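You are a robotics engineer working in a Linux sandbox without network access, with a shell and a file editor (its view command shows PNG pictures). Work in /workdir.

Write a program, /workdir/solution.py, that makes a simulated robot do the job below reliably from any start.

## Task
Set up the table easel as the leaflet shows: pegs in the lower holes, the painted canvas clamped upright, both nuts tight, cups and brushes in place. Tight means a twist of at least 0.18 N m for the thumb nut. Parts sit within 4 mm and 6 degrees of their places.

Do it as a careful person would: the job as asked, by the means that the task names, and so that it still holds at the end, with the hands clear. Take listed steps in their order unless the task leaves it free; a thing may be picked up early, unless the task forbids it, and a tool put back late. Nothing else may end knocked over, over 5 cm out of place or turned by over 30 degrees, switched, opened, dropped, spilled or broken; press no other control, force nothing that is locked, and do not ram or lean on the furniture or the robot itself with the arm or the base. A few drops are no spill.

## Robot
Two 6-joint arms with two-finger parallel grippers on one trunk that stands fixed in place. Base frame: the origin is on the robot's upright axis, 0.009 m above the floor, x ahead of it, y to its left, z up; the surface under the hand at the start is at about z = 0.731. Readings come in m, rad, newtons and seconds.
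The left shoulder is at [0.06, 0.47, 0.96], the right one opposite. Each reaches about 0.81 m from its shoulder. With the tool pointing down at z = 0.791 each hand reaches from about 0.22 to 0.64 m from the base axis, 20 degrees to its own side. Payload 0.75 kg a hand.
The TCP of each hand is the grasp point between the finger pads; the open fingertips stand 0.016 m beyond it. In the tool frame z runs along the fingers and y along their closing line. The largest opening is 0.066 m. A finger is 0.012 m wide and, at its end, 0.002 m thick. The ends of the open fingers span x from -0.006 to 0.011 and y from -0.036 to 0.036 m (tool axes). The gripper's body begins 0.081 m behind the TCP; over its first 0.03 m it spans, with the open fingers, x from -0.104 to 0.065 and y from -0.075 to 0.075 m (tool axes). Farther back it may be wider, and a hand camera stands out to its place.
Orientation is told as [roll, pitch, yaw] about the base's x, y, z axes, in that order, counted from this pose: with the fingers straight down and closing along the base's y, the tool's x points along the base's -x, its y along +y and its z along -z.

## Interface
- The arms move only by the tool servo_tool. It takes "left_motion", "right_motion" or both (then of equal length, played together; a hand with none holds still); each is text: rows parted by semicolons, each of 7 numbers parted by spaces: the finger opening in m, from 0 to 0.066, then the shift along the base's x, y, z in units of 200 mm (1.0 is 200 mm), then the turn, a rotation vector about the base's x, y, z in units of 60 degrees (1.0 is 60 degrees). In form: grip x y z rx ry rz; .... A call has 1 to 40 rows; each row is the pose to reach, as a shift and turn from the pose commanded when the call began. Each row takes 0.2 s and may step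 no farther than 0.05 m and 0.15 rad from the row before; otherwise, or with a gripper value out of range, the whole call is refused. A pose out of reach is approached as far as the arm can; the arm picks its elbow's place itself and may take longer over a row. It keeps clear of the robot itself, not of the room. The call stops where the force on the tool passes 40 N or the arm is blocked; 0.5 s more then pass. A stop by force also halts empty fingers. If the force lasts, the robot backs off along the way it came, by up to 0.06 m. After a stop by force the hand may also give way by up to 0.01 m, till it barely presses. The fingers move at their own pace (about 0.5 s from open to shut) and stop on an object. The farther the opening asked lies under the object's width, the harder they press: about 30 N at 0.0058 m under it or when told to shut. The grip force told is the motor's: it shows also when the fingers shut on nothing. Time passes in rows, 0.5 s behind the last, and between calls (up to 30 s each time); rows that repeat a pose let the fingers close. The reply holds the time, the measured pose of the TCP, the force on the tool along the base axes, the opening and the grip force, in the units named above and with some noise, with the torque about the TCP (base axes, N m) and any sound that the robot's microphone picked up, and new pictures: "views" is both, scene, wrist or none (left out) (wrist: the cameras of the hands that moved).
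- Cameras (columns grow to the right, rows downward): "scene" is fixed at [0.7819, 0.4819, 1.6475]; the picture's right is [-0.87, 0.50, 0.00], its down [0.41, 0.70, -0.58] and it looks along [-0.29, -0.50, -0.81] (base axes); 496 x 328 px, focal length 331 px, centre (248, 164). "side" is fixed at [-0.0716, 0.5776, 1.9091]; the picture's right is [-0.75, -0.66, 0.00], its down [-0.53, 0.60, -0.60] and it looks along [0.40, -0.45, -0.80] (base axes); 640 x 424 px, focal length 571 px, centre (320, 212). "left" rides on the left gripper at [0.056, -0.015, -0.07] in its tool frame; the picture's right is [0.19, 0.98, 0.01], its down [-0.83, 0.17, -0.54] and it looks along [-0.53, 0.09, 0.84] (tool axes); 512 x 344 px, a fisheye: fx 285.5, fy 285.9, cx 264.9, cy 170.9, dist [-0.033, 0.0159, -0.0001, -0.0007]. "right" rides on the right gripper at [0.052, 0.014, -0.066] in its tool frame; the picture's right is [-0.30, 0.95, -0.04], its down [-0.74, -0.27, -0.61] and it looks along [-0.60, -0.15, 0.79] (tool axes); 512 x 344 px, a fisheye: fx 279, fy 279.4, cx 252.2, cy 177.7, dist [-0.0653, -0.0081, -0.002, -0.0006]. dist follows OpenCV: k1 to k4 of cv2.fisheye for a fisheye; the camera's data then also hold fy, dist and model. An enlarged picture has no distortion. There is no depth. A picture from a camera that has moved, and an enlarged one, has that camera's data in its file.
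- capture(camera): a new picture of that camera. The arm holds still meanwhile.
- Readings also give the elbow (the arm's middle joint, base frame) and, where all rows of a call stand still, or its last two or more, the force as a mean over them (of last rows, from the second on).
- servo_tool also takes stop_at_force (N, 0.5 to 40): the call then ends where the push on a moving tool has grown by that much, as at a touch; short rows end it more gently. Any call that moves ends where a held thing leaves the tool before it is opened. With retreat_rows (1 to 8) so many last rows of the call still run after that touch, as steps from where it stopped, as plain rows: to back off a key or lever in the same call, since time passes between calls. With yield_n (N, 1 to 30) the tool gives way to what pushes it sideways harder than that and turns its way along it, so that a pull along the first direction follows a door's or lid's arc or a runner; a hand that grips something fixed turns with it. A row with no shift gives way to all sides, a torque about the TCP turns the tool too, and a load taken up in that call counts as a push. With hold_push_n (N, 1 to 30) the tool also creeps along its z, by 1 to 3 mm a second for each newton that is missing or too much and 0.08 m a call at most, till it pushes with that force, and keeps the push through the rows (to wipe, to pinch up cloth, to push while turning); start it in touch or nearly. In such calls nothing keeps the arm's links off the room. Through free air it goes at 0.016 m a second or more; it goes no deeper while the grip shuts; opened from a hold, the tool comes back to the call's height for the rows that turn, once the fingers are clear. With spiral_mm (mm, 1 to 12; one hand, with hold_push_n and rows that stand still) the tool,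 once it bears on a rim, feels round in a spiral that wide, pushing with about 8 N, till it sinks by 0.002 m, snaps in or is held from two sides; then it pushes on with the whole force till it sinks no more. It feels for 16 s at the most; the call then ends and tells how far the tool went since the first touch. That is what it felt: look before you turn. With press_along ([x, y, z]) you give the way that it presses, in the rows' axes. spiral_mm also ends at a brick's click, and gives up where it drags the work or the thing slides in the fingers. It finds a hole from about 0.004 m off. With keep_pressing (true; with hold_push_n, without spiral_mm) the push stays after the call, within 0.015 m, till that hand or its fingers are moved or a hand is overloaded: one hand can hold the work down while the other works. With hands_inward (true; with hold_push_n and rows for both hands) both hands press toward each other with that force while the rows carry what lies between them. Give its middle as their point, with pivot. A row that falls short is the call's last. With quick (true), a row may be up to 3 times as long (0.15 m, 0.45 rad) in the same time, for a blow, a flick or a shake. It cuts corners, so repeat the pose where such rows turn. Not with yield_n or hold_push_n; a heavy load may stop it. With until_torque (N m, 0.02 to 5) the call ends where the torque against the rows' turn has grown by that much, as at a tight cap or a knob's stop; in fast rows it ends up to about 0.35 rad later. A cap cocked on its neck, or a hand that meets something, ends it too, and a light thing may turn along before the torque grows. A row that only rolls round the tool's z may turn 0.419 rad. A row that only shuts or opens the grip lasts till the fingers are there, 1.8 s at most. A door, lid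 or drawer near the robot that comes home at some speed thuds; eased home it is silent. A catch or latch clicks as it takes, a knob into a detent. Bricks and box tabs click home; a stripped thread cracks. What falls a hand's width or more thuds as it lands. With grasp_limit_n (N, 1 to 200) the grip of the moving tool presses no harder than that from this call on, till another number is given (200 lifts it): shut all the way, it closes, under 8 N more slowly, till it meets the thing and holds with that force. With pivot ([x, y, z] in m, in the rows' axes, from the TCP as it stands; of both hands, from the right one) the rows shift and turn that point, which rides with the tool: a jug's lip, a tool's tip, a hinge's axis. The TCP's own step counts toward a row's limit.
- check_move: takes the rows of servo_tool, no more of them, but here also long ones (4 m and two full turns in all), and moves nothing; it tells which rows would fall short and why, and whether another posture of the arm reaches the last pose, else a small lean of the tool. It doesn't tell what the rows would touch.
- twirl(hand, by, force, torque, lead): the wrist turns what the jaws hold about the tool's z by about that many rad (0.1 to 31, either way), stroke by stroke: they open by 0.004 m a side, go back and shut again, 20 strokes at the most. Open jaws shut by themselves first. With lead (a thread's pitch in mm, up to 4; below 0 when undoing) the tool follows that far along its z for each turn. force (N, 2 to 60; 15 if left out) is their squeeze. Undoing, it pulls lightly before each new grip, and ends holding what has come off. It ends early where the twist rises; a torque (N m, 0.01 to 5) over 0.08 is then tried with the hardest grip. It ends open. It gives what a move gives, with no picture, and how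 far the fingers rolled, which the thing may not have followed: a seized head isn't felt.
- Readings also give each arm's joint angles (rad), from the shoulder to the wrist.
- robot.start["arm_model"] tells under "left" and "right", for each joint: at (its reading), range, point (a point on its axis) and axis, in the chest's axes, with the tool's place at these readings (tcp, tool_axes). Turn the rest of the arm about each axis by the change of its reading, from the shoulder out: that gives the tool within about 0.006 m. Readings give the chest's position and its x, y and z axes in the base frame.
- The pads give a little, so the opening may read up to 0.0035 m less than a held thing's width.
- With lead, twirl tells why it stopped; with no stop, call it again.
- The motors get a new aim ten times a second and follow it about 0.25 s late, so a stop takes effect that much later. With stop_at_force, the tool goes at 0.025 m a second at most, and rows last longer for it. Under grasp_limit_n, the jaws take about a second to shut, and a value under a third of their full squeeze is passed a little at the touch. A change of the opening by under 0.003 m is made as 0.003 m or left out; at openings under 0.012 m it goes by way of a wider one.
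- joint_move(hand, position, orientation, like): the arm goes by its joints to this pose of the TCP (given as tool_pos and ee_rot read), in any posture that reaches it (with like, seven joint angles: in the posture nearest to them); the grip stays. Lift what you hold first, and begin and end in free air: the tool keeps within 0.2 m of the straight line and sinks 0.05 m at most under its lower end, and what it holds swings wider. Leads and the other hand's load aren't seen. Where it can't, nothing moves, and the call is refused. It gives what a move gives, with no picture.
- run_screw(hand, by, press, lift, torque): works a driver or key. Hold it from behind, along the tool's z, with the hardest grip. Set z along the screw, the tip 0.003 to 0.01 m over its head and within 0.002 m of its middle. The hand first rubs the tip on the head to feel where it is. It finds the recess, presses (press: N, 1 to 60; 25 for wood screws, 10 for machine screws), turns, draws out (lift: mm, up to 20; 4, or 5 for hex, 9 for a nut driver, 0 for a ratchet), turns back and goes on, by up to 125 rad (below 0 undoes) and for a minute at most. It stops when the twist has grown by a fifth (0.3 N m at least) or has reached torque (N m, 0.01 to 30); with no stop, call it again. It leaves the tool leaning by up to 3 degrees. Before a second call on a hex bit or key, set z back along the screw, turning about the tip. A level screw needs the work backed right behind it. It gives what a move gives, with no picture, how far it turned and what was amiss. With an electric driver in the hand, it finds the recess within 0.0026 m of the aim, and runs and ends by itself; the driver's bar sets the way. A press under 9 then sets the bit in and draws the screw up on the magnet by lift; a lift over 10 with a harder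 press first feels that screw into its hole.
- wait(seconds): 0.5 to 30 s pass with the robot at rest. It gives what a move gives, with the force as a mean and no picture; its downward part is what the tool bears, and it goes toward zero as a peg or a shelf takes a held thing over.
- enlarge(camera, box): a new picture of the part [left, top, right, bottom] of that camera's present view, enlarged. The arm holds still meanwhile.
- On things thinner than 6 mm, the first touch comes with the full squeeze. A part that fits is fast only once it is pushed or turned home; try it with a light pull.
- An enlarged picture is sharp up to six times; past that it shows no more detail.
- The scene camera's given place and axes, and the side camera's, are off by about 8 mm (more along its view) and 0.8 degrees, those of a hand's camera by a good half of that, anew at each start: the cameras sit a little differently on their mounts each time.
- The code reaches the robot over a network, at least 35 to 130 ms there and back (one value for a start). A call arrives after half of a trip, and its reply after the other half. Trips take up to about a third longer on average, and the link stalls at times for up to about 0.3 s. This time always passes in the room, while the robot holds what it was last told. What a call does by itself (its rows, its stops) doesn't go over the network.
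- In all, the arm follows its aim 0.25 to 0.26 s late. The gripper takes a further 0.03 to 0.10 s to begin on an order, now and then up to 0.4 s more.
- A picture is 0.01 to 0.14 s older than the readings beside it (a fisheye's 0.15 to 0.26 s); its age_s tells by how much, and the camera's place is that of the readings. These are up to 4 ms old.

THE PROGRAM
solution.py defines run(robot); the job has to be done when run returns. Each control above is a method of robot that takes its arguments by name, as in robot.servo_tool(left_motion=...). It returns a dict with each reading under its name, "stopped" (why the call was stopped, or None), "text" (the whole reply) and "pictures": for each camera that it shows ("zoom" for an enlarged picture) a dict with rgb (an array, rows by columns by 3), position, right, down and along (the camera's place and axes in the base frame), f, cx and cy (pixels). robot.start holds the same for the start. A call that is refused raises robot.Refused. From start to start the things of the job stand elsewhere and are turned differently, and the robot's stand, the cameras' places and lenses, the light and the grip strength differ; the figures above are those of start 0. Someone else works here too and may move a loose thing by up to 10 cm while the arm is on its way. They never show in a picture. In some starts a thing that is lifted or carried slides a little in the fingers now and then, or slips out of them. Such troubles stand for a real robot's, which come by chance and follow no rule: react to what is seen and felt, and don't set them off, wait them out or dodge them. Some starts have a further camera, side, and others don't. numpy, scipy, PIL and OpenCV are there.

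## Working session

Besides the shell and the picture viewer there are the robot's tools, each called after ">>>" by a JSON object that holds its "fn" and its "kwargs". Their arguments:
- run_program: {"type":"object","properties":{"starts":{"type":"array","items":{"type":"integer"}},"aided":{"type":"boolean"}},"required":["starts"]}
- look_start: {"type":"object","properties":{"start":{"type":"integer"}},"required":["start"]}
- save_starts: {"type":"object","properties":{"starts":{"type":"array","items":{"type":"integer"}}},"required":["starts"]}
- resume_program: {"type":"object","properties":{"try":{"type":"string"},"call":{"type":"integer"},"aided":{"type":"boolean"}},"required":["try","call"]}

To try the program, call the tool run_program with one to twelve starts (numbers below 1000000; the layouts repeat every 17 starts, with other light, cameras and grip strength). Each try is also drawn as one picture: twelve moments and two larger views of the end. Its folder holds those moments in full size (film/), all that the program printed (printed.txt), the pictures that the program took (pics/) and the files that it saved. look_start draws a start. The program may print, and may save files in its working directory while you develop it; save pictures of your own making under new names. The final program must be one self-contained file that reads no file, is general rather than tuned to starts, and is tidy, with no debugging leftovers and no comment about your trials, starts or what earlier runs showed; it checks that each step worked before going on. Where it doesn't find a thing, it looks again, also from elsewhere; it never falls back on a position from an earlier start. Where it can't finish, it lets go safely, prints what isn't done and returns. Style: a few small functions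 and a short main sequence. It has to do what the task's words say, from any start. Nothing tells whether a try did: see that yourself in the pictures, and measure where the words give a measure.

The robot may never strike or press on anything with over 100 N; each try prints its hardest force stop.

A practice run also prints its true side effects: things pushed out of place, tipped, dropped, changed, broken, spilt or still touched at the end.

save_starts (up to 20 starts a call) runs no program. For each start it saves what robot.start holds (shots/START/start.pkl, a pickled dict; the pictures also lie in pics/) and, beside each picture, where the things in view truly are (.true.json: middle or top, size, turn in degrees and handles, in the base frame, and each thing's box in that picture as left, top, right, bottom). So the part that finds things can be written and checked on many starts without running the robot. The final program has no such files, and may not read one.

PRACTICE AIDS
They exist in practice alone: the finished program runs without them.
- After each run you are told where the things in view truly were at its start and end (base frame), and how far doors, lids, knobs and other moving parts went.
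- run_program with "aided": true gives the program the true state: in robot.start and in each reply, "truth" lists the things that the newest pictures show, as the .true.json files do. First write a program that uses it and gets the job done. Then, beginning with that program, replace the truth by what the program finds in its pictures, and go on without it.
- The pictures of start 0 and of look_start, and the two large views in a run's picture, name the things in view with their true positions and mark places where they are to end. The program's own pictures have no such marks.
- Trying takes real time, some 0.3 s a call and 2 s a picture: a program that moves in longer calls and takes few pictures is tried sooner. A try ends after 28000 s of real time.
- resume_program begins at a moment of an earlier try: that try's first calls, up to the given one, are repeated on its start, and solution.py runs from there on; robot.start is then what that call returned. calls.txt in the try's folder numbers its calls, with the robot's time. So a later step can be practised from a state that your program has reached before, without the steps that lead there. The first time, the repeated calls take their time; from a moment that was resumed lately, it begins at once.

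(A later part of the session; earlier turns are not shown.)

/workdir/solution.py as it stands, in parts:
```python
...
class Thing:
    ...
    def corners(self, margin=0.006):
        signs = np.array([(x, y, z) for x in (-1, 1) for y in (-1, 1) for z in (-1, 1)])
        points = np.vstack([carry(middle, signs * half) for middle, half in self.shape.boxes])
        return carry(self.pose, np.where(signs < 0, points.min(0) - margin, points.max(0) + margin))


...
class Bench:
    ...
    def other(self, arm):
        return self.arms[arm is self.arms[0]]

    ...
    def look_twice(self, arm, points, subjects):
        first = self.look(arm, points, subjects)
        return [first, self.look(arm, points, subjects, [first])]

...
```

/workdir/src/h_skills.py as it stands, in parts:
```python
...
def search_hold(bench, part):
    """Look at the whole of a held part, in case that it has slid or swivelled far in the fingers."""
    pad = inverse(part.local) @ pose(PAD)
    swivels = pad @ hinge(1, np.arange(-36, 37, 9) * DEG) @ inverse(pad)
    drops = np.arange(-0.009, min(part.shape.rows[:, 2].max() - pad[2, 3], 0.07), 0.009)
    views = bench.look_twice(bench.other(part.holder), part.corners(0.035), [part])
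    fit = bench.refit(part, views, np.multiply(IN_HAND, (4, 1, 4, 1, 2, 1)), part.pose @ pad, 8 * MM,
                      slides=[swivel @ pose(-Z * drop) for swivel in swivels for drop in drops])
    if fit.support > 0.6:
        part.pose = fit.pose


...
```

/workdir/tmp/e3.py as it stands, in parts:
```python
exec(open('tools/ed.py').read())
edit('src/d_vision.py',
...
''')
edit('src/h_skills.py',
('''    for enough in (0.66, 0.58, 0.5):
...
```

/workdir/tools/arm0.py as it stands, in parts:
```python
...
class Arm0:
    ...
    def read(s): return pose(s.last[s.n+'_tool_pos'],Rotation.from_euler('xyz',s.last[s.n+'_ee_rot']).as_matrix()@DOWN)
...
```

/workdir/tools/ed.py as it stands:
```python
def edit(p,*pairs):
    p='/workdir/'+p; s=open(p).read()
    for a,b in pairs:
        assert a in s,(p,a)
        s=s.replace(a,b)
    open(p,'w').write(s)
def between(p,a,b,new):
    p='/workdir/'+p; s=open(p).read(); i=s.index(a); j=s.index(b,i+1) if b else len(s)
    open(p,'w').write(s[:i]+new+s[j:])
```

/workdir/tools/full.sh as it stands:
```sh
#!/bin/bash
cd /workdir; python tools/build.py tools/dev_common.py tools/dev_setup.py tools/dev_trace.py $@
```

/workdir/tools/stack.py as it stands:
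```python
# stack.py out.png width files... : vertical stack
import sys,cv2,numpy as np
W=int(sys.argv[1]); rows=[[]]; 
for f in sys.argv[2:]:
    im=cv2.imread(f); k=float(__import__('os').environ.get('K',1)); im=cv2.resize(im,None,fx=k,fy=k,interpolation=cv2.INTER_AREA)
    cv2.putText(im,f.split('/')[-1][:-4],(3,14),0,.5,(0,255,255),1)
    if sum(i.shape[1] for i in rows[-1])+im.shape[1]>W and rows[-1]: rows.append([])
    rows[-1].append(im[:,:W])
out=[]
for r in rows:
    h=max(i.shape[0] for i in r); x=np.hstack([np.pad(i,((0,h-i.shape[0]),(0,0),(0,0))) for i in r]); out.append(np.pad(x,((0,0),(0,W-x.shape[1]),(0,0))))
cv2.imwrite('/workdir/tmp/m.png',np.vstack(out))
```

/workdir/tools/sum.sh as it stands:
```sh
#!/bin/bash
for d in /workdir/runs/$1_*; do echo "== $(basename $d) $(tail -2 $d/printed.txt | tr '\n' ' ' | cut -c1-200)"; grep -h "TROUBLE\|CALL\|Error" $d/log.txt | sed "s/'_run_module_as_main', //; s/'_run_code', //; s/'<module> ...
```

```bash
cd /workdir && cat src/c_arm.py
```

```text
# ---------------------------------------------------------------- arms

TOOL_DOWN = np.diag([-1.0, 1.0, -1.0])
UPPER_ARM, FOREARM, HAND = np.array([0.0596, 0.0, 0.3]), 0.3, 0.1997
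LOWEST = np.array([-2.6, -1.6, 0.4, -2.95, 0.22, -2.97])
HIGHEST = np.array([2.6, 1.17, 2.9, 2.95, 2.1, 2.97])
STIFFNESS = np.array([60, 265, 227, 78, 60, 20])       # of the joints, in N m per rad
WIDE_OPEN = 0.066
FREE_SIGHT = turn(-Y * 17 * DEG)        # the middle of what a hand camera sees past its fingers


def hinge(axis, angles, place=(0, 0, 0)):
    """Poses at one place, turned about the y (1) or z (2) axis by each of the angles."""
    poses = np.tile(pose(place), np.shape(angles) + (1, 1))
    a, b = (axis + 1) % 3, (axis + 2) % 3
    poses[..., a, a] = poses[..., b, b] = np.cos(angles)
    poses[..., b, a] = np.sin(angles)
    poses[..., a, b] = -np.sin(angles)
    return poses


def links(joints, shoulder):
    """Poses of the forearm, the wrist's two links and the tool."""
    q = np.moveaxis(np.asarray(joints), -1, 0)
    forearm = hinge(2, q[0], shoulder) @ hinge(1, q[1]) @ hinge(1, q[2], UPPER_ARM)
    fork = forearm @ hinge(2, q[3], Z * FOREARM)
    wrist = fork @ hinge(1, q[4])
    return forearm, fork, wrist, wrist @ hinge(2, q[5], Z * HAND)


def joints_for(tools, shoulder):
    """Joints that give these tool poses, with the elbow up and the wrist bent forward."""
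    wrist = tools[..., :3, 3] - HAND * tools[..., :3, 2] - shoulder
    upper, crank = norm(UPPER_ARM), np.arctan2(UPPER_ARM[0], UPPER_ARM[2])
    bend = np.arccos(np.clip((norm(wrist) ** 2 - upper ** 2 - FOREARM ** 2) / (2 * upper * FOREARM), -1, 1))
    waist = np.arctan2(wrist[..., 1], wrist[..., 0])
    lean = (np.arctan2(norm(wrist[..., :2]), wrist[..., 2]) - crank
            - np.arctan2(FOREARM * np.sin(bend), upper + FOREARM * np.cos(bend)))
    rest = hinge(1, -lean - bend - crank) @ hinge(2, -waist) @ tools
    return np.stack([waist, lean, bend + crank, np.arctan2(rest[..., 1, 2], rest[..., 0, 2]),
                     np.arccos(np.clip(rest[..., 2, 2], -1, 1)),
                     np.arctan2(rest[..., 2, 1], -rest[..., 2, 0])], -1)


def leeway(joints):
    """How far (rad) the joint nearest to a limit is from it."""
    return np.minimum(joints - LOWEST, HIGHEST - joints).min(-1)


def mechanics(joints):
    """The tool's twist for a turn of each joint, and gravity's torque (N m) on each."""
    forearm, fork, _, tool = links(joints + np.vstack([np.zeros(6), np.eye(6) * 1e-5]), np.zeros(3))
    height = 0.9 * forearm[:, 2, 3] + 0.95 * fork[:, 2, 3] + 0.35 * tool[:, 2, 3]
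    spin = (tool[1:, :3, :3] @ tool[0, :3, :3].T)[:, (2, 0, 1), (1, 2, 0)]
    return np.c_[tool[1:, :3, 3] - tool[0, :3, 3], spin].T / 1e-5, 9.81 * (height[1:] - height[0]) / 1e-5


class Lag:
    """How far each motor's aim lies from its joint, through sag and friction. It is learnt as the arm moves."""

    def __init__(self):
        # mrad for each joint: sag by load, friction, friction by load, and a rest that drifts
        self.values = np.ravel([(0, 2.5, 2.5, 15, 9, 0), (2.5, 7, 2.5, 3.5, 3, 3), (0, 1, 0.8, 0, 0, 0), [0] * 6]) / 1000
        self.doubt = np.diag(np.ravel([(0, 0.5, 0.8, 6, 6, 0), (1, 3, 2, 1, 1, 1), (0, 0.3, 0.6, 0, 0, 0), [1] * 6]) ** 2) / 1e6

    def terms(self, joints, way):
        load = mechanics(joints)[1]
        return np.hstack([np.diag(term) for term in (load, way, way * abs(load), np.ones(6))])

    def __call__(self, joints, way):
        return self.terms(joints, way) @ self.values

    def learn(self, joints, way, seen, moved):
        """Take in the lag seen after the joints have moved by so much through free air."""
        scatter = np.linalg.solve(mechanics(joints)[0], np.diag(np.repeat([0.0008, 0.002], 3)))
        noise = scatter @ scatter.T + np.diag(np.where(moved * way > 0.003, 0.001, 0.03) ** 2)
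        self.doubt[18:, 18:] += np.eye(6) * 1e-6 * min(norm(moved), 1)
        terms = self.terms(joints, way)
        gain = np.linalg.solve(terms @ self.doubt @ terms.T + noise, terms @ self.doubt).T
        self.values += gain @ np.clip(seen - terms @ self.values, -0.015, 0.015)
        self.doubt -= gain @ terms @ self.doubt


class Arm:
    """One arm. Its joints and poses are the true ones: the readings, corrected by calibrate()."""

    def __init__(self, robot, name, reply):
        self.robot, self.name, self.reply = robot, name, reply
        self.side = 1 if name == "left" else -1
        self.told_shoulder = np.add(robot.start["chest position"], robot.start["arm_model"][name]["point"][1])
        self.lens = View(robot.start["pictures"][name])
        self.told_mount = inverse(self.told_tool()) @ self.lens.pose
        self.correct(np.zeros(15))
        self.lag, self.way, self.push = Lag(), np.zeros(6), np.zeros(6)
        self.aim, self.sure = self.told_joints(), False
        self.opening, self.casts = WIDE_OPEN, []

    def correct(self, errors):
        """Take over the offsets of the joints (6), the shoulder (3) and the camera (6)."""
        self.offsets = errors[:6]
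        self.shoulder = self.told_shoulder + errors[6:9]
        self.mount = nudged(self.told_mount, errors[9:])

    def reading(self, what):
        return np.array(self.reply[f"{self.name}_{what}"])

    def told_tool(self):
        return pose(self.reading("tool_pos"), Rotation.from_euler("xyz", self.reading("ee_rot")).as_matrix() @ TOOL_DOWN)

    def told_joints(self):
        return joints_for(self.told_tool(), self.told_shoulder)

    @property
    def joints(self):
        return self.told_joints() + self.offsets

    @property
    def pose(self):
        return self.tool_at(self.joints)

    def tool_at(self, joints):
        return links(joints, self.shoulder)[-1]

    def camera_for(self, told_joints):
        return self.tool_at(told_joints + self.offsets) @ self.mount

    def solve(self, tools):
        return joints_for(np.asarray(tools), self.shoulder)

    def send(self, aims, **options):
        """Play motor aims as rows. Tells whether they ran to their end."""
        tools = links(np.array([self.aim, *aims]), self.told_shoulder)[-1]
        rows = [np.r_[self.opening, twist_to(tools[0], tool) / np.repeat([0.2, np.pi / 3], 3)] for tool in tools[1:]]
        text = "; ".join(" ".join(f"{value:.6f}" for value in row) for row in rows)
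        self.reply.update(self.robot.servo_tool(**{f"{self.name}_motion": text}, **options))
        self.aim = aims[-1]
        ended = not self.reply["stopped"] and norm(tools[-1][:3, 3] - self.reading("tool_pos")) < 0.06
        if not ended:
            self.way, self.push = np.zeros((2, 6))
            self.aim, self.sure = self.aim_for(self.joints), False
        return ended

    def hop(self, aim):
        """Set the motors' aims outright. This scatters less than rows do, but is for small steps in free air."""
        tool = links(aim, self.told_shoulder)[-1]
        try:
            self.reply.update(self.robot.joint_move(
                hand=self.name, position=tool[:3, 3].tolist(), like=self.reading("joint angles").tolist(),
                orientation=roll_pitch_yaw(tool[:3, :3] @ TOOL_DOWN)))
            self.aim, self.sure = aim, True
        except self.robot.Refused:
            self.send([aim])

    def aim_for(self, joints):
        return joints - self.offsets + self.lag(joints, self.way) + self.push @ mechanics(joints)[0] / STIFFNESS

    def bear(self, force, point):
        """From the next move on, push with this force at this point."""
        self.push = np.r_[force, np.cross(point - self.pose[:3, 3], force)]

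    def relax(self):
        """Stop pressing on whatever the hand touches."""
        self.way, self.push = np.zeros((2, 6))
        self.follow([self.joints])

    def aims_along(self, path):
        """Motor aims that lead the joints along a path in spite of sag and friction."""
        held, aims = self.joints, []
        for joints in path:
            moves = abs(joints - held) > 0.0012
            self.way = np.where(moves, np.sign(joints - held), self.way)
            held = np.where(moves, joints, held)
            aims.append(self.aim_for(joints))
        return aims

    def in_rows(self, start, goals, step):
        """Joint values from start through the goals, no farther apart than step (m) at the tool."""
        rows = []
        for goal in goals:
            tools = self.tool_at(np.linspace(start, goal, 21))
            shift = norm(np.diff(tools[:, :3, 3], axis=0)).max()
            swing = np.sqrt((np.diff(tools[:, :3, :3], axis=0) ** 2).sum((1, 2)).max() / 2)
            count = int(20 * max(shift / step, swing / min(3.2 * step + 0.04, 0.145))) + 1
            rows += list(np.linspace(start, goal, count + 1)[1:])
            start = goal
        return rows

    def follow(self, path, step=0.04, rows=20, **options):
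        """Move through a list of joint values."""
        if not self.sure:
            self.hop(self.aim_for(self.joints))
        aims = self.aims_along(self.in_rows(self.joints, path, step))
        aims = self.in_rows(self.aim, aims, 0.049)
        return all(self.send(aims[first:first + rows], **options) for first in range(0, len(aims), rows))

    def learn(self, before):
        self.lag.learn(self.joints, self.way, self.aim - self.told_joints(), self.joints - before)

    def travel(self, path, step=0.04):
        """Move through free air, slowing down at the end."""
        before, goal = [self.joints, *path][-2:]
        near = [goal + (before - goal) * min(rest / abs(before - goal).max(), 1) for rest in (0.05, 0.012)]
        done = self.follow([*path[:-1], *near, goal], step)
        if done:
            self.learn(before)
        return done

    def line(self, goal, step=0.01):
        """Joint values along a straight way from the tool's present pose."""
        start = self.pose
        twist = twist_to(start, goal)
        count = int(max(norm(twist[:3]), 0.2 * norm(twist[3:])) / step) + 1
        return self.solve([nudged(start, twist * (k + 1) / count) for k in range(count)])

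    def slide(self, goal, step=0.01):
        return self.follow(self.line(goal), step)

    def settle(self, goal, direction, tip, within, tries=8):
        """Come up to the goal along a direction until a point of the tool is that near to its line."""
        joints = self.solve(goal)
        back = self.solve(shifted(goal, -direction * 0.004)) - joints
        back += np.sign(back) * np.maximum(0.006 - abs(back), 0)
        for _ in range(tries):
            miss = carry(self.pose, tip) - carry(goal, tip)
            if norm(np.cross(miss, direction)) < within and abs(miss @ direction) < 2 * MM:
                return True
            self.follow([joints + back])
            before, self.way = self.joints, -np.sign(back)
            self.hop(self.aim_for(joints))
            self.learn(before)
        return False

    def grip(self, opening, **options):
        self.opening = opening
        self.send([self.aim] * 2, **options)

    def picture(self, box=None):
        """A picture from the hand camera, or an enlarged part of one, with the camera's true pose."""
        self.reply.update(self.robot.wait(seconds=0.5))
        if box is None:
            view = View(self.robot.capture(camera=self.name)["pictures"][self.name])
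        else:
            view = View(self.robot.enlarge(camera=self.name, box=[int(v) for v in box])["pictures"]["zoom"])
        view.arm, view.opening = self, float(self.reading("width"))
        view.told_joints = joints_for(view.pose @ inverse(self.told_mount), self.told_shoulder)
        view.pose = self.camera_for(view.told_joints)
        mask_fingers(view, self.mount)
        return view
```

```bash
cd /workdir && K=0.8 python tools/stack.py 1420 runs/064_start101/v005_search_hold_upright.jpg runs/064_start101/v009_search_hold_upright.jpg runs/064_start101/v001_update_hold_upright.jpg
```

```text
(no output)
```

View /workdir/tmp/m.png

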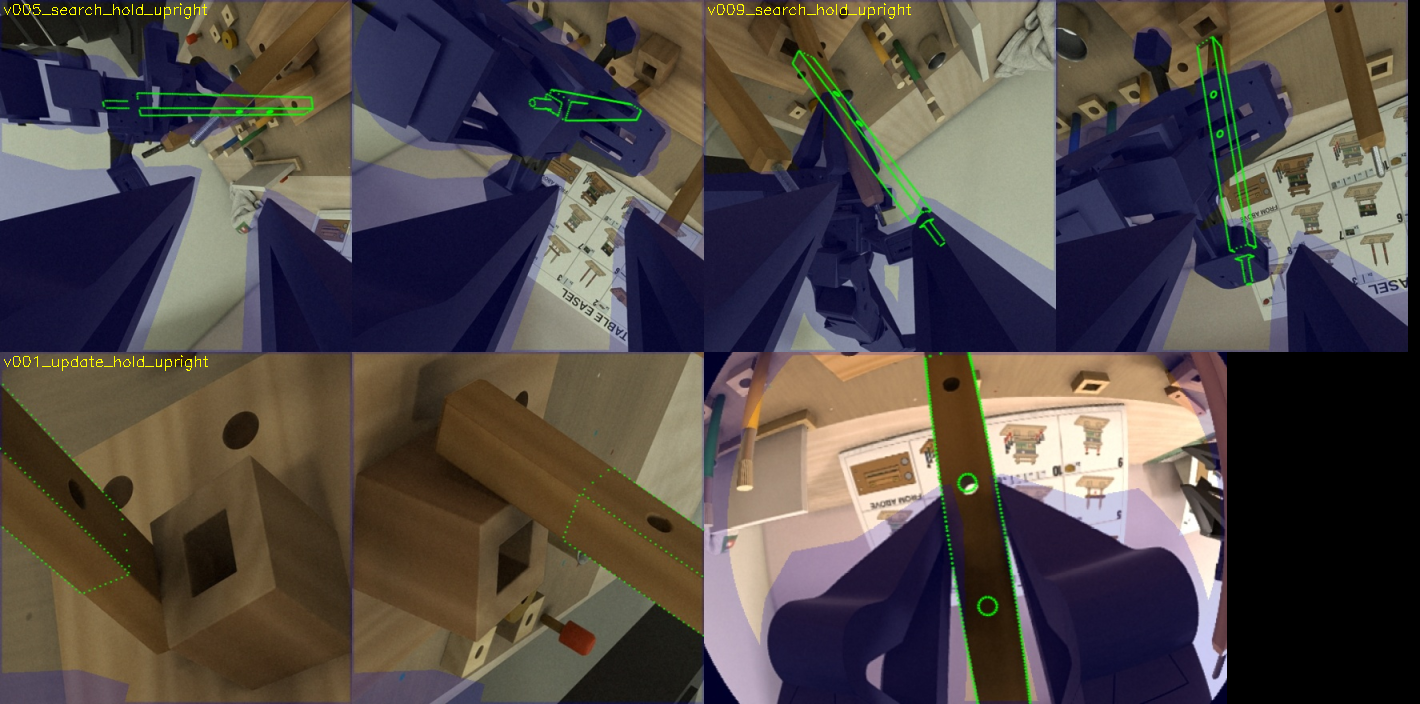

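```bash
cd /workdir && python - <<'E'
exec(open('tools/ed.py').read())
edit('src/h_skills.py',("bench.look_twice(bench.other(part.holder), part.corners(0.035), [part])","bench.look_twice(bench.other(part.holder), np.vstack([part.corners(margin) for margin in (0, 0.005, 0.035)]), [part])"))
E
tools/full.sh; python -c "import ast;ast.parse(open('solution.py').read())"; cp -r src tmp/src_066; df -h . | tail -1
```

```text
2478 lines
/dev/vda        252G   13G   69G  17% /
```

>>> {"fn": "run_program", "kwargs": {"starts": [102,103,107,108,110,114,116,118]}}

```text
start 102: the program ran to its end; ended at 2884 s after 1568 calls; force stops 0; side effects: none; picture: runs/066_start102/film.png
truly, at the start (base frame, m): easel base middle [0.469, -0.031, 0.768], turned -83.0 degrees; easel upright middle [0.635, 0.056, 0.854], turned 87.0 degrees; rest peg middle [0.364, -0.325, 0.754], turned -155.0 degrees; easel upright middle [0.603, -0.083, 0.854], turned 98.0 degrees; rest peg middle [0.355, 0.012, 0.754], turned 116.0 degrees; cross rail middle [0.375, 0.284, 0.744], turned 65.0 degrees; picture ledge middle [0.467, 0.24, 0.747], turned 76.0 degrees; top clamp middle [0.567, 0.263, 0.747], turned -106.0 degrees; head rail middle [0.663, 0.224, 0.743], turned -98.0 degrees; painted canvas middle [0.623, -0.319, 0.787], turned 87.0 degrees; dipper cup middle [0.415, -0.284, 0.756], turned 107.0 degrees; dipper cup middle [0.499, -0.517, 0.75], turned -92.0 degrees; blue stencil brush middle [0.53, -0.293, 0.797], turned -135.0 degrees; green stencil brush middle [0.514, -0.401, 0.792], turned -108.0 degrees; yellow stencil brush middle [0.503, -0.238, 0.787], turned -61.0 degrees; thumb nut middle [0.336, -0.142, 0.744], turned -28.0 degrees
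truly, at the end (base frame, m): easel base middle [0.466, -0.033, 0.768], turned -84.0 degrees; easel upright middle [0.476, 0.028, 0.877], turned 96.0 degrees; rest peg middle [0.47, -0.092, 0.82], turned 97.0 degrees; easel upright middle [0.489, -0.09, 0.877], turned 96.0 degrees; rest peg middle [0.456, 0.026, 0.82], turned -77.0 degrees; cross rail middle [0.469, -0.033, 0.803], turned 96.0 degrees; picture ledge middle [0.465, -0.032, 0.837], turned -84.0 degrees; top clamp middle [0.488, -0.03, 0.942], turned -84.0 degrees; head rail middle [0.501, -0.028, 0.976], turned -85.0 degrees; painted canvas middle [0.47, -0.034, 0.89], turned -84.0 degrees; dipper cup middle [0.418, 0.085, 0.764], turned 149.0 degrees; dipper cup middle [0.488, 0.093, 0.764], turned -81.0 degrees; blue stencil brush middle [0.526, -0.153, 0.805], turned -110.0 degrees; green stencil brush middle [0.481, -0.158, 0.8], turned -76.0 degrees; yellow stencil brush middle [0.435, -0.163, 0.795], turned 59.0 degrees; thumb nut middle [0.496, 0.031, 0.989], turned -107.0 degrees
fitted 16 [1568 t2884 cpu242] MB 659

start 103: the program ran to its end; ended at 2930 s after 1589 calls; force stops 0; side effects: none; picture: runs/066_start103/film.png
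truly, at the start (base frame, m): easel base middle [0.466, -0.111, 0.777], turned -100.0 degrees; easel upright middle [0.633, -0.015, 0.864], turned 88.0 degrees; rest peg middle [0.344, -0.102, 0.763], turned -111.0 degrees; easel upright middle [0.627, -0.155, 0.864], turned 88.0 degrees; rest peg middle [0.488, -0.358, 0.763], turned -129.0 degrees; cross rail middle [0.379, 0.175, 0.753], turned 88.0 degrees; picture ledge middle [0.453, 0.174, 0.757], turned 76.0 degrees; top clamp middle [0.574, 0.167, 0.756], turned 91.0 degrees; head rail middle [0.647, 0.174, 0.752], turned -78.0 degrees; painted canvas middle [0.628, -0.39, 0.796], turned 88.0 degrees; dipper cup middle [0.441, -0.288, 0.765], turned 114.0 degrees; dipper cup middle [0.396, -0.554, 0.759], turned 34.0 degrees; blue stencil brush middle [0.531, -0.43, 0.807], turned 90.0 degrees; green stencil brush middle [0.531, -0.321, 0.802], turned 120.0 degrees; yellow stencil brush middle [0.504, -0.392, 0.797], turned -60.0 degrees; thumb nut middle [0.389, -0.398, 0.754], turned 12.0 degrees
truly, at the end (base frame, m): easel base middle [0.463, -0.112, 0.777], turned -101.0 degrees; easel upright middle [0.49, -0.056, 0.887], turned 78.0 degrees; rest peg middle [0.471, -0.052, 0.829], turned 74.0 degrees; easel upright middle [0.468, -0.173, 0.887], turned 79.0 degrees; rest peg middle [0.449, -0.17, 0.829], turned 83.0 degrees; cross rail middle [0.466, -0.112, 0.812], turned 79.0 degrees; picture ledge middle [0.462, -0.111, 0.846], turned -101.0 degrees; top clamp middle [0.484, -0.115, 0.951], turned -101.0 degrees; head rail middle [0.497, -0.117, 0.986], turned -101.0 degrees; painted canvas middle [0.465, -0.112, 0.9], turned -101.0 degrees; dipper cup middle [0.451, 0.015, 0.773], turned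 38.0 degrees; dipper cup middle [0.52, 0.001, 0.773], turned -91.0 degrees; blue stencil brush middle [0.485, -0.244, 0.815], turned 126.0 degrees; green stencil brush middle [0.44, -0.236, 0.81], turned 177.0 degrees; yellow stencil brush middle [0.395, -0.227, 0.805], turned 64.0 degrees; thumb nut middle [0.509, -0.06, 0.999], turned -172.0 degrees
fitted 16 [1589 t2930 cpu313] MB 644

start 107: the program ran to its end; ended at 3020 s after 1579 calls; force stops 0; side effects: none; picture: runs/066_start107/film.png
truly, at the start (base frame, m): easel base middle [0.369, -0.055, 0.774], turned -95.0 degrees; easel upright middle [0.558, 0.025, 0.86], turned 85.0 degrees; rest peg middle [0.463, -0.303, 0.76], turned -159.0 degrees; easel upright middle [0.546, -0.115, 0.86], turned 85.0 degrees; rest peg middle [0.577, -0.359, 0.754], turned -66.0 degrees; cross rail middle [0.297, 0.244, 0.75], turned 85.0 degrees; picture ledge middle [0.41, 0.234, 0.753], turned 88.0 degrees; top clamp middle [0.492, 0.226, 0.753], turned 81.0 degrees; head rail middle [0.582, 0.149, 0.749], turned 56.0 degrees; painted canvas middle [0.537, -0.35, 0.793], turned 85.0 degrees; dipper cup middle [0.327, -0.25, 0.762], turned 24.0 degrees; dipper cup middle [0.362, -0.452, 0.762], turned 143.0 degrees; blue stencil brush middle [0.41, -0.4, 0.803], turned 41.0 degrees; green stencil brush middle [0.433, -0.367, 0.798], turned 142.0 degrees; yellow stencil brush middle [0.443, -0.277, 0.793], turned 68.0 degrees; thumb nut middle [0.259, -0.349, 0.75], turned 21.0 degrees
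truly, at the end (base frame, m): easel base middle [0.369, -0.053, 0.774], turned -95.0 degrees; easel upright middle [0.39, 0.005, 0.883], turned 85.0 degrees; easel upright middle [0.379, -0.114, 0.883], turned 85.0 degrees; rest peg middle [0.36, -0.112, 0.826], turned 93.0 degrees; cross rail middle [0.371, -0.053, 0.809], turned -95.0 degrees; picture ledge middle [0.367, -0.052, 0.843], turned -95.0 degrees; top clamp middle [0.39, -0.055, 0.948], turned -95.0 degrees; head rail middle [0.403, -0.057, 0.982], turned -96.0 degrees; painted canvas middle [0.371, -0.054, 0.897], turned -95.0 degrees; dipper cup middle [0.344, 0.072, 0.77], turned 88.0 degrees; dipper cup middle [0.414, 0.065, 0.77], turned -37.0 degrees; blue stencil brush middle [0.404, -0.182, 0.811], turned -169.0 degrees; green stencil brush middle [0.358, -0.178, 0.806], turned -34.0 degrees; yellow stencil brush middle [0.312, -0.174, 0.801], turned -129.0 degrees; thumb nut middle [0.4, -0.115, 0.995], turned -147.0 degrees; thumb nut middle [0.41, 0.004, 0.995], turned 92.0 degrees
fitted 16 [1579 t3020 cpu456] MB 666

start 108: the program ran to its end; ended at 3580 s after 1920 calls; force stops 0; side effects: none; picture: runs/066_start108/film.png
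truly, at the start (base frame, m): easel base middle [0.456, -0.05, 0.772], turned 78.0 degrees; easel upright middle [0.631, 0.079, 0.858], turned 86.0 degrees; rest peg middle [0.535, -0.26, 0.757], turned 90.0 degrees; easel upright middle [0.619, -0.06, 0.858], turned 85.0 degrees; rest peg middle [0.369, -0.223, 0.757], turned 99.0 degrees; cross rail middle [0.36, 0.252, 0.747], turned 84.0 degrees; picture ledge middle [0.451, 0.269, 0.751], turned 78.0 degrees; top clamp middle [0.555, 0.27, 0.75], turned -82.0 degrees; head rail middle [0.644, 0.275, 0.746], turned 91.0 degrees; painted canvas middle [0.609, -0.295, 0.79], turned 85.0 degrees; dipper cup middle [0.419, -0.25, 0.76], turned -107.0 degrees; dipper cup middle [0.458, -0.471, 0.754], turned -64.0 degrees; blue stencil brush middle [0.5, -0.326, 0.801], turned 17.0 degrees; green stencil brush middle [0.509, -0.287, 0.796], turned -66.0 degrees; yellow stencil brush middle [0.515, -0.222, 0.791], turned -64.0 degrees; thumb nut middle [0.619, -0.404, 0.748], turned -27.0 degrees
truly, at the end (base frame, m): easel base middle [0.453, -0.045, 0.772], turned 78.0 degrees; easel upright middle [0.449, 0.017, 0.881], turned 78.0 degrees; rest peg middle [0.482, 0.01, 0.819], turned 51.0 degrees; easel upright middle [0.425, -0.1, 0.881], turned 78.0 degrees; rest peg middle [0.592, -0.213, 0.748], turned 136.0 degrees; cross rail middle [0.45, -0.045, 0.807], turned 78.0 degrees; picture ledge middle [0.456, -0.046, 0.832], turned 78.0 degrees; top clamp middle [0.433, -0.041, 0.937], turned 79.0 degrees; head rail middle [0.418, -0.038, 0.98], turned 78.0 degrees; painted canvas middle [0.449, -0.047, 0.885], turned 79.0 degrees; dipper cup middle [0.462, -0.171, 0.768], turned 125.0 degrees; dipper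 cup middle [0.394, -0.157, 0.768], turned -80.0 degrees; blue stencil brush middle [0.434, 0.088, 0.809], turned -24.0 degrees; green stencil brush middle [0.479, 0.078, 0.804], turned -161.0 degrees; yellow stencil brush middle [0.524, 0.069, 0.799], turned -44.0 degrees; thumb nut middle [0.429, 0.021, 0.993], turned 54.0 degrees
Stopped: the canvas has not stayed in its place.
fitted 15 [1920 t3580 cpu303] MB 888

start 110: the program ran to its end; ended at 3794 s after 2127 calls; force stops 0; side effects: none; picture: runs/066_start110/film.png
truly, at the start (base frame, m): easel base middle [0.424, -0.158, 0.781], turned -72.0 degrees; easel upright middle [0.576, -0.032, 0.867], turned 87.0 degrees; rest peg middle [0.284, -0.07, 0.767], turned -51.0 degrees; easel upright middle [0.569, -0.172, 0.867], turned -96.0 degrees; rest peg middle [0.499, -0.415, 0.767], turned -54.0 degrees; cross rail middle [0.302, 0.176, 0.757], turned 86.0 degrees; picture ledge middle [0.425, 0.164, 0.76], turned 81.0 degrees; top clamp middle [0.517, 0.159, 0.76], turned -82.0 degrees; head rail middle [0.595, 0.209, 0.756], turned 132.0 degrees; painted canvas middle [0.568, -0.407, 0.8], turned 87.0 degrees; dipper cup middle [0.285, -0.118, 0.769], turned 32.0 degrees; dipper cup middle [0.367, -0.482, 0.769], turned -72.0 degrees; blue stencil brush middle [0.468, -0.402, 0.81], turned 85.0 degrees; green stencil brush middle [0.449, -0.33, 0.805], turned -77.0 degrees; yellow stencil brush middle [0.465, -0.467, 0.8], turned -9.0 degrees; thumb nut middle [0.285, -0.283, 0.757], turned -3.0 degrees
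truly, at the end (base frame, m): easel base middle [0.426, -0.17, 0.781], turned -75.0 degrees; easel upright middle [0.457, -0.224, 0.891], turned 104.0 degrees; rest peg middle [0.408, -0.113, 0.833], turned -107.0 degrees; easel upright middle [0.426, -0.108, 0.891], turned -76.0 degrees; rest peg middle [0.438, -0.228, 0.833], turned -47.0 degrees; cross rail middle [0.429, -0.169, 0.816], turned 105.0 degrees; picture ledge middle [0.424, -0.17, 0.85], turned -75.0 degrees; top clamp middle [0.446, -0.164, 0.955], turned -75.0 degrees; head rail middle [0.459, -0.162, 0.989], turned 104.0 degrees; painted canvas middle [0.428, -0.169, 0.904], turned -75.0 degrees; dipper cup middle [0.361, -0.062, 0.777], turned 89.0 degrees; dipper cup middle [0.428, -0.043, 0.777], turned 76.0 degrees; blue stencil brush middle [0.504, -0.28, 0.818], turned 131.0 degrees; green stencil brush middle [0.459, -0.291, 0.813], turned -62.0 degrees; yellow stencil brush middle [0.415, -0.304, 0.808], turned -11.0 degrees; thumb nut middle [0.445, -0.103, 1.003], turned 168.0 degrees
fitted 16 [2127 t3794 cpu691] MB 838

start 114: the program ran to its end; ended at 2849 s after 1529 calls; force stops 0; side effects: none; picture: runs/066_start114/film.png
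truly, at the start (base frame, m): easel base middle [0.391, -0.045, 0.771], turned 107.0 degrees; easel upright middle [0.617, 0.047, 0.857], turned 92.0 degrees; rest peg middle [0.472, -0.289, 0.757], turned 6.0 degrees; easel upright middle [0.593, -0.11, 0.857], turned 88.0 degrees; rest peg middle [0.324, -0.233, 0.757], turned -167.0 degrees; cross rail middle [0.354, 0.242, 0.747], turned -100.0 degrees; picture ledge middle [0.44, 0.248, 0.75], turned -95.0 degrees; top clamp middle [0.552, 0.205, 0.75], turned 106.0 degrees; head rail middle [0.673, 0.262, 0.745], turned 23.0 degrees; painted canvas middle [0.622, -0.328, 0.79], turned 89.0 degrees; dipper cup middle [0.564, -0.297, 0.759], turned -42.0 degrees; dipper cup middle [0.594, -0.427, 0.759], turned -91.0 degrees; blue stencil brush middle [0.501, -0.319, 0.8], turned 25.0 degrees; green stencil brush middle [0.512, -0.283, 0.795], turned 172.0 degrees; yellow stencil brush middle [0.522, -0.413, 0.79], turned -123.0 degrees; thumb nut middle [0.308, -0.328, 0.743], turned -51.0 degrees
truly, at the end (base frame, m): easel base middle [0.393, -0.044, 0.771], turned 107.0 degrees; easel upright middle [0.36, 0.008, 0.88], turned 107.0 degrees; rest peg middle [0.379, 0.013, 0.823], turned 115.0 degrees; easel upright middle [0.395, -0.106, 0.88], turned 108.0 degrees; cross rail middle [0.39, -0.045, 0.806], turned 107.0 degrees; picture ledge middle [0.394, -0.044, 0.84], turned 107.0 degrees; top clamp middle [0.372, -0.051, 0.945], turned 107.0 degrees; head rail middle [0.359, -0.054, 0.979], turned -73.0 degrees; painted canvas middle [0.39, -0.044, 0.893], turned 107.0 degrees; dipper cup middle [0.463, -0.151, 0.767], turned 92.0 degrees; dipper cup middle [0.396, -0.171, 0.767], turned 27.0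 degrees; blue stencil brush middle [0.312, 0.062, 0.808], turned -18.0 degrees; green stencil brush middle [0.355, 0.077, 0.803], turned -131.0 degrees; yellow stencil brush middle [0.4, 0.089, 0.798], turned -106.0 degrees; thumb nut middle [0.376, -0.112, 0.992], turned -120.0 degrees; thumb nut middle [0.34, 0.002, 0.992], turned 158.0 degrees
Stopped: the canvas does not sit right.
fitted 16 [1529 t2849 cpu430] MB 722

start 116: the program ran to its end; ended at 2543 s after 1358 calls; force stops 0; side effects: none; picture: runs/066_start116/film.png
truly, at the start (base frame, m): easel base middle [0.423, -0.11, 0.786], turned 97.0 degrees; easel upright middle [0.552, 0.02, 0.873], turned 90.0 degrees; rest peg middle [0.271, -0.335, 0.772], turned -55.0 degrees; easel upright middle [0.552, -0.12, 0.873], turned 90.0 degrees; rest peg middle [0.283, -0.422, 0.772], turned 64.0 degrees; cross rail middle [0.327, 0.224, 0.762], turned 86.0 degrees; picture ledge middle [0.402, 0.194, 0.766], turned 91.0 degrees; top clamp middle [0.475, 0.216, 0.765], turned 98.0 degrees; head rail middle [0.581, 0.284, 0.761], turned -148.0 degrees; painted canvas middle [0.562, -0.355, 0.805], turned 90.0 degrees; dipper cup middle [0.296, -0.238, 0.774], turned 70.0 degrees; dipper cup middle [0.35, -0.536, 0.768], turned 12.0 degrees; blue stencil brush middle [0.442, -0.434, 0.816], turned -14.0 degrees; green stencil brush middle [0.484, -0.35, 0.811], turned 41.0 degrees; yellow stencil brush middle [0.462, -0.29, 0.806], turned 90.0 degrees; thumb nut middle [0.284, -0.154, 0.763], turned 24.0 degrees
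truly, at the end (base frame, m): easel base middle [0.423, -0.111, 0.786], turned 96.0 degrees; easel upright middle [0.401, -0.054, 0.896], turned 97.0 degrees; rest peg middle [0.432, -0.17, 0.838], turned 129.0 degrees; easel upright middle [0.414, -0.172, 0.896], turned 97.0 degrees; rest peg middle [0.42, -0.051, 0.838], turned -115.0 degrees; cross rail middle [0.42, -0.112, 0.821], turned 96.0 degrees; picture ledge middle [0.425, -0.111, 0.855], turned 96.0 degrees; top clamp middle [0.402, -0.114, 0.96], turned 96.0 degrees; head rail middle [0.388, -0.114, 0.994], turned 96.0 degrees; painted canvas middle [0.421, -0.112, 0.909], turned 96.0 degrees; dipper cup middle [0.471, -0.229, 0.782], turned -44.0 degrees; dipper cup middle [0.402, -0.236, 0.782], turned -43.0 degrees; blue stencil brush middle [0.364, 0.009, 0.824], turned 92.0 degrees; green stencil brush middle [0.409, 0.014, 0.819], turned 77.0 degrees; yellow stencil brush middle [0.455, 0.019, 0.814], turned 66.0 degrees; thumb nut middle [0.393, -0.174, 1.008], turned 24.0 degrees
fitted 16 [1358 t2543 cpu222] MB 798

start 118: the program ran to its end; ended at 2986 s after 1664 calls; force stops 0; side effects: none; picture: runs/066_start118/film.png
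truly, at the start (base frame, m): easel base middle [0.415, -0.043, 0.785], turned -84.0 degrees; easel upright middle [0.587, 0.071, 0.871], turned 70.0 degrees; rest peg middle [0.585, -0.305, 0.771], turned -160.0 degrees; easel upright middle [0.576, -0.097, 0.871], turned 83.0 degrees; rest peg middle [0.259, -0.335, 0.771], turned -52.0 degrees; cross rail middle [0.366, 0.22, 0.761], turned 65.0 degrees; picture ledge middle [0.45, 0.255, 0.764], turned 79.0 degrees; top clamp middle [0.549, 0.227, 0.764], turned 86.0 degrees; head rail middle [0.633, 0.242, 0.76], turned -117.0 degrees; painted canvas middle [0.556, -0.332, 0.804], turned 83.0 degrees; dipper cup middle [0.37, -0.247, 0.773], turned -118.0 degrees; dipper cup middle [0.501, -0.359, 0.773], turned -139.0 degrees; blue stencil brush middle [0.458, -0.356, 0.814], turned -180.0 degrees; green stencil brush middle [0.47, -0.3, 0.809], turned 129.0 degrees; yellow stencil brush middle [0.459, -0.231, 0.804], turned 109.0 degrees; thumb nut middle [0.296, -0.055, 0.761], turned -112.0 degrees
truly, at the end (base frame, m): easel base middle [0.415, -0.044, 0.785], turned -84.0 degrees; easel upright middle [0.425, 0.017, 0.895], turned 96.0 degrees; easel upright middle [0.437, -0.101, 0.895], turned 96.0 degrees; rest peg middle [0.418, -0.103, 0.837], turned -91.0 degrees; cross rail middle [0.418, -0.043, 0.82], turned -84.0 degrees; picture ledge middle [0.414, -0.044, 0.854], turned -84.0 degrees; top clamp middle [0.437, -0.042, 0.959], turned -84.0 degrees; head rail middle [0.45, -0.041, 0.993], turned 95.0 degrees; painted canvas middle [0.419, -0.045, 0.908], turned -83.0 degrees; dipper cup middle [0.368, 0.074, 0.781], turned -71.0 degrees; dipper cup middle [0.438, 0.081, 0.781], turned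 -2.0 degrees; blue stencil brush middle [0.474, -0.164, 0.823], turned -145.0 degrees; green stencil brush middle [0.428, -0.169, 0.817], turned -94.0 degrees; yellow stencil brush middle [0.382, -0.174, 0.812], turned -124.0 degrees; thumb nut middle [0.446, 0.019, 1.007], turned -162.0 degrees; thumb nut middle [0.458, -0.099, 1.007], turned 78.0 degrees
fitted 16 [1664 t2986 cpu293] MB 608
```

```bash
cd /workdir; tools/sum.sh 066 130 14
```

```text
== 066_start102 fitted 16 [1568 t2884 cpu242] MB 659 
  TROUBLE [170 t363 cpu94] (the upright sticks,) [put_in, set_down, run]
  TROUBLE [1142 t2197 cpu203] (the nut is not tight,) [put_in, tighten]
== 066_start103 fitted 16 [1589 t2930 cpu313] MB 644 
  TROUBLE [191 t392 cpu108] (the upright sticks,) [put_in, set_down, run]
CALL 826 servo_tool [stopped in row 8 (right hand): the held thing left the tool; the commanded pose is now the measured one]
  TROUBLE [826 t1435 cpu207] (the right arm did not get through,) [put_in, set_down, line_up, go]
== 066_start107 fitted 16 [1579 t3020 cpu456] MB 666 
  TROUBLE [171 t344 cpu95] (the upright sticks,) [put_in, set_down, run]
  TROUBLE [401 t718 cpu130] (the peg has gone,) [put_in, fetch, locate]
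  TROUBLE [1136 t2196 cpu297] (the nut is not tight,) [put_in, tighten]
== 066_start108 Stopped: the canvas has not stayed in its place. fitted 15 [1920 t3580 cpu303] MB 888 
  TROUBLE [634 t1138 cpu173] (the clamp hangs too low in the fingers,) [put_in, set_down, line_up]
  TROUBLE [922 t1709 cpu195] (the nut is not tight,) [put_in, tighten]
  TROUBLE [1007 t1869 cpu203] (the nut is not tight,) [put_in, tighten]
  TROUBLE [1081 t2003 cpu210] (the nut is not tight,) [put_in, tighten]
  TROUBLE [1155 t2139 cpu219] (the nut is not tight,) [put_in, tighten]
  TROUBLE [1412 t2674 cpu241] (the nut is not tight,) [put_in, tighten]
  TROUBLE [1487 t2818 cpu250] (the nut is not tight,) [put_in, tighten]
  TROUBLE [1919 t3576 cpu303] (the canvas has not stayed in its place,) [go_over, centre_canvas, misplacement]
== 066_start110 fitted 16 [2127 t3794 cpu691] MB 838 
CALL 199 servo_tool [stopped in row 5 (right hand): the held thing left the tool; the commanded pose is now the measured one]
  TROUBLE [274 t505 cpu115] (the upright has not stayed in its place,) [put_in, confirm, misplacement]
  TROUBLE [319 t622 cpu222] (the upright has gone,) [put_in, fetch, locate]
  TROUBLE [406 t830 cpu366] (the upright is not where it should be,) [put_in, set_down, line_up, update_hold, update]
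  TROUBLE [823 t1484 cpu422] (the canvas does not sit right,) [put_in, confirm]
  TROUBLE [882 t1566 cpu427] (the canvas does not sit right,) [put_in, confirm]
CALL 966 servo_tool [stopped in row 4 (left hand): the held thing left the tool; the commanded pose is now the measured one]
  TROUBLE [966 t1692 cpu434] (the left arm did not get through,) [put_in, set_down, line_up, go]
  TROUBLE [1524 t2841 cpu516] (the cup does not sit right,) [put_in, confirm]
  TROUBLE [1700 t3091 cpu527] (the yellow brush sticks,) [put_in, set_down, run]
  TROUBLE [1756 t3159 cpu529] (the yellow brush sticks,) [put_in, set_down, run]
  TROUBLE [1773 t3194 cpu535] (the left arm did not get through,) [put_in, fetch, take, go]
CALL 1807 servo_tool [stopped in row 1 (left hand): the held thing left the tool; the commanded pose is now the measured one]
CALL 1808 joint_move [heard: thud]
== 066_start114 Stopped: the canvas does not sit right. fitted 16 [1529 t2849 cpu430] MB 722 
  TROUBLE [539 t954 cpu174] (the peg sticks,) [put_in, set_down, run]
  TROUBLE [726 t1252 cpu201] (the clamp is not where it should be,) [put_in, fetch, take, update]
  TROUBLE [738 t1272 cpu207] (the clamp has gone,) [put_in, fetch, locate]
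  TROUBLE [1527 t2843 cpu430] (the canvas does not sit right,) [go_over, confirm]
== 066_start116 fitted 16 [1358 t2543 cpu222] MB 798 
  TROUBLE [554 t982 cpu146] (the canvas is not where it should be,) [put_in, set_down, line_up, update]
  TROUBLE [1039 t2013 cpu191] (the left arm did not get through,) [put_in, set_down, line_up, look_twice, look, go]
== 066_start118 fitted 16 [1664 t2986 cpu293] MB 608 
  TROUBLE [177 t359 cpu98] (the upright sticks,) [put_in, set_down, run]
  TROUBLE [211 t405 cpu101] (the upright sticks,) [put_in, set_down, run]
  TROUBLE [302 t549 cpu116] (the upright sticks,) [put_in, set_down, run]
  TROUBLE [840 t1478 cpu232] (the head rail hangs too low in the fingers,) [put_in, set_down, line_up]
```

```bash
cd /workdir && grep -n "STEP\|MISPL\|helper\|touch" runs/066_start108/log.txt | cut -c1-150 | head -80; tail -12 runs/066_start114/log.txt | cut -c1-170
```

```text
22:STEP 0 upright [136 t306 cpu101]
34:  MISPLACED upright [-0.  -0.   0.7] tilt 0.5
36:STEP 1 upright [190 t389 cpu104]
49:  MISPLACED upright [-0.2  0.2 -0.1] tilt 0.5
51:STEP 2 cross rail [255 t490 cpu109]
63:  MISPLACED cross rail [-0.8 -0.1  0.5] tilt 0.2
65:STEP 3 peg [317 t583 cpu112]
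77:  MISPLACED peg [-0.2 -0.2  0.5] tilt 2.8
79:STEP 4 peg [373 t684 cpu118]
100:  MISPLACED peg [-0.1 -0.8  0.7] tilt 0.9
102:STEP 5 ledge [487 t902 cpu162]
114:  MISPLACED ledge [-0.5 -0.7 -0.4] tilt 1.6
116:STEP 6 canvas [554 t1008 cpu166]
128:  MISPLACED canvas [ 1.2  1.7 -1.6] tilt 0.4
130:STEP 7 clamp [603 t1086 cpu170]
146:  MISPLACED clamp [-0.7 -0.5 -0.2] tilt 1.6
148:STEP 8 head rail [674 t1195 cpu175]
160:  MISPLACED head rail [-1.3  1.7  1.2] tilt 1.2
162:STEP 9 nut [728 t1269 cpu179]
180:  MISPLACED nut [ 1.3  0.9 -0.1] tilt 0.6
182:  touch left [-0.31 -0.67  0.67] [ 0.2 -0.3  1.4] [-2.7  1.4  0.8] [813 t1409 cpu193]
184:  helper [ 2.3  1.8 -6. ] [-3.4  2.4  0.5]
196:  helper [ 3.4  2.1 -6. ] [ 2.  -0.7 -0.1]
200:  MISPLACED nut [-0.3  0.7 -5.5] tilt 0.4
204:  MISPLACED nut [-0.2  0.6 -5.4] tilt 0.5
206:  touch left [-0.39 -0.64  0.66] [-0.8 -0.4 -0.6] [-2.3  0.2  0.1] [941 t1743 cpu202]
208:  helper [ 1.8  2.4 -4.7] [-0.9  1.3  0.8]
219:  helper [ 2.8  3.8 -5.3] [-1.5  0.4  0.2]
223:  MISPLACED nut [ 0.   0.6 -6.4] tilt 0.4
227:  MISPLACED nut [ 0.2  0.6 -6.4] tilt 0.0
229:  touch left [0.43 0.58 0.69] [ 0.7 -0.1 -0.1] [-2.7  2.4  0.8] [1023 t1897 cpu208]
231:  helper [ 1.6  0.7 -2.9] [-3.3  1.8  3.8]
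240:  helper [ 1.6  1.  -3. ] [0.1 1.1 0.5]
244:  MISPLACED nut [-0.5  0.7 -5.4] tilt 0.4
248:  MISPLACED nut [-0.5  1.5 -5.8] tilt 0.4
250:  touch left [0.09 0.71 0.69] [-0.8  1.  -1.9] [-3.   1.5  0.6] [1099 t2035 cpu218]
252:  helper [ 0.2  1.3 -4.7] [-0.9  1.2  1.8]
261:  helper [ 0.3  1.5 -5. ] [-1.5  0.   1.2]
265:  MISPLACED nut [-0.3  0.9 -5.7] tilt 0.5
269:  MISPLACED nut [-0.3  0.8 -5.2] tilt 0.6
271:  touch left [-0.24 -0.72  0.65] [-0.   1.1 -2. ] [-2.   2.6  0. ] [1174 t2173 cpu227]
273:  helper [ 2.1  3.  -6.4] [-2.1  0.9  0.9]
281:  helper [ 2.1  3.2 -6.6] [-0.6 -0.1  1.5]
285:  MISPLACED nut [ 0.1  2.1 -6.2] tilt 0.5
287:STEP 10 nut [1228 t2266 cpu229]
299:  MISPLACED nut [0.9 1.  0.6] tilt 0.6
301:  touch right [-0.36  0.52  0.77] [-0.4  0.6  0.8] [0.9 1.  0.9] [1286 t2360 cpu239]
303:  helper [-0.4 -1.3 -4.2] [0.5 0.4 0.9]
315:  helper [-0.8 -1.8 -4.7] [-2.5 -0.2  0.5]
319:  MISPLACED nut [-0.1  1.4 -5.6] tilt 0.3
323:  MISPLACED nut [-0.   1.3 -6. ] tilt 0.3
325:  touch right [-0.34  0.59  0.74] [-0.8 -1.7 -1.8] [-1.5 -1.8  1. ] [1431 t2710 cpu249]
327:  helper [-1.3 -2.  -5.3] [-0.9 -1.2  0.8]
336:  helper [-1.4 -2.  -5.1] [-1.7 -1.2  0. ]
340:  MISPLACED nut [-0.3  2.3 -5. ] tilt 0.5
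344:  MISPLACED nut [-0.4  1.7 -5.5] tilt 0.7
346:  touch right [ 0.39 -0.54  0.75] [-0.4  0.  -2.1] [-3.8 -1.3  1.8] [1500 t2849 cpu259]
348:  helper [ 0.4 -0.9 -4.7] [-2.5 -1.3  1.1]
357:  helper [ 1.1 -1.8 -4.7] [-1.2  0.2  0.6]
361:  MISPLACED nut [-0.2  1.4 -5.5] tilt 0.5
363:STEP 11 cup [1557 t2959 cpu260]
375:  MISPLACED cup [ 0.3  0.5 -0.9] tilt 0.5
377:STEP 12 cup [1622 t3060 cpu264]
389:  MISPLACED cup [-0.1  0.1 -0.2] tilt 0.1
391:STEP 13 yellow brush [1671 t3144 cpu268]
406:  MISPLACED yellow brush [ 0.2  0.1 -0.5] tilt 0.2
408:STEP 14 green brush [1755 t3272 cpu276]
423:  MISPLACED green brush [ 0.2 -0.1 -0.2] tilt 0.2
425:STEP 15 blue brush [1836 t3428 cpu289]
437:  MISPLACED blue brush [0.  0.5 1. ] tilt 0.3
    73 misplacement canvas moved [-0.1  1.1  0.   0.7 -1.1 -0.9] sup 0.73 52 0.58
  MISPLACED canvas [ 1.1 -0.2  0. ] tilt 1.3
    register [ 0.4  0.2 -0.5]~[0.9 1. ] [0.5 0.  0.3]~[0.3 0.9]
    74 misplacement canvas moved [ 2.  -5.4  0.   0.7 -0.4 -2.1] sup 0.83 50 0.65
  MISPLACED canvas [-4.7 -0.5 -0. ] tilt 1.9
    74 find_base base moved [ 0.1  0.4  0.  -0.  -0.   0.2] sup 0.7 35 0.72
    register [0.7 0.6 0.1]~[0.3 0.7] [ 0.2  0.4 -0. ]~[1.6 1.2]
    75 misplacement canvas moved [-1.8  5.7  0.1  1.  -1.   0. ] sup 0.72 46 0.56
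  MISPLACED canvas [ 6.  -0.   0.1] tilt 1.4
    75 find_base base moved [-0.2  0.6  0.   0.   0.  -0.2] sup 0.73 212 0.76
  TROUBLE [1527 t2843 cpu430] ('the canvas does not sit right',) ['_run_module_as_main', '_run_code', '<module>', 'run', 'go_over', 'confirm']
STATE end call 1527 time 2843.2
```

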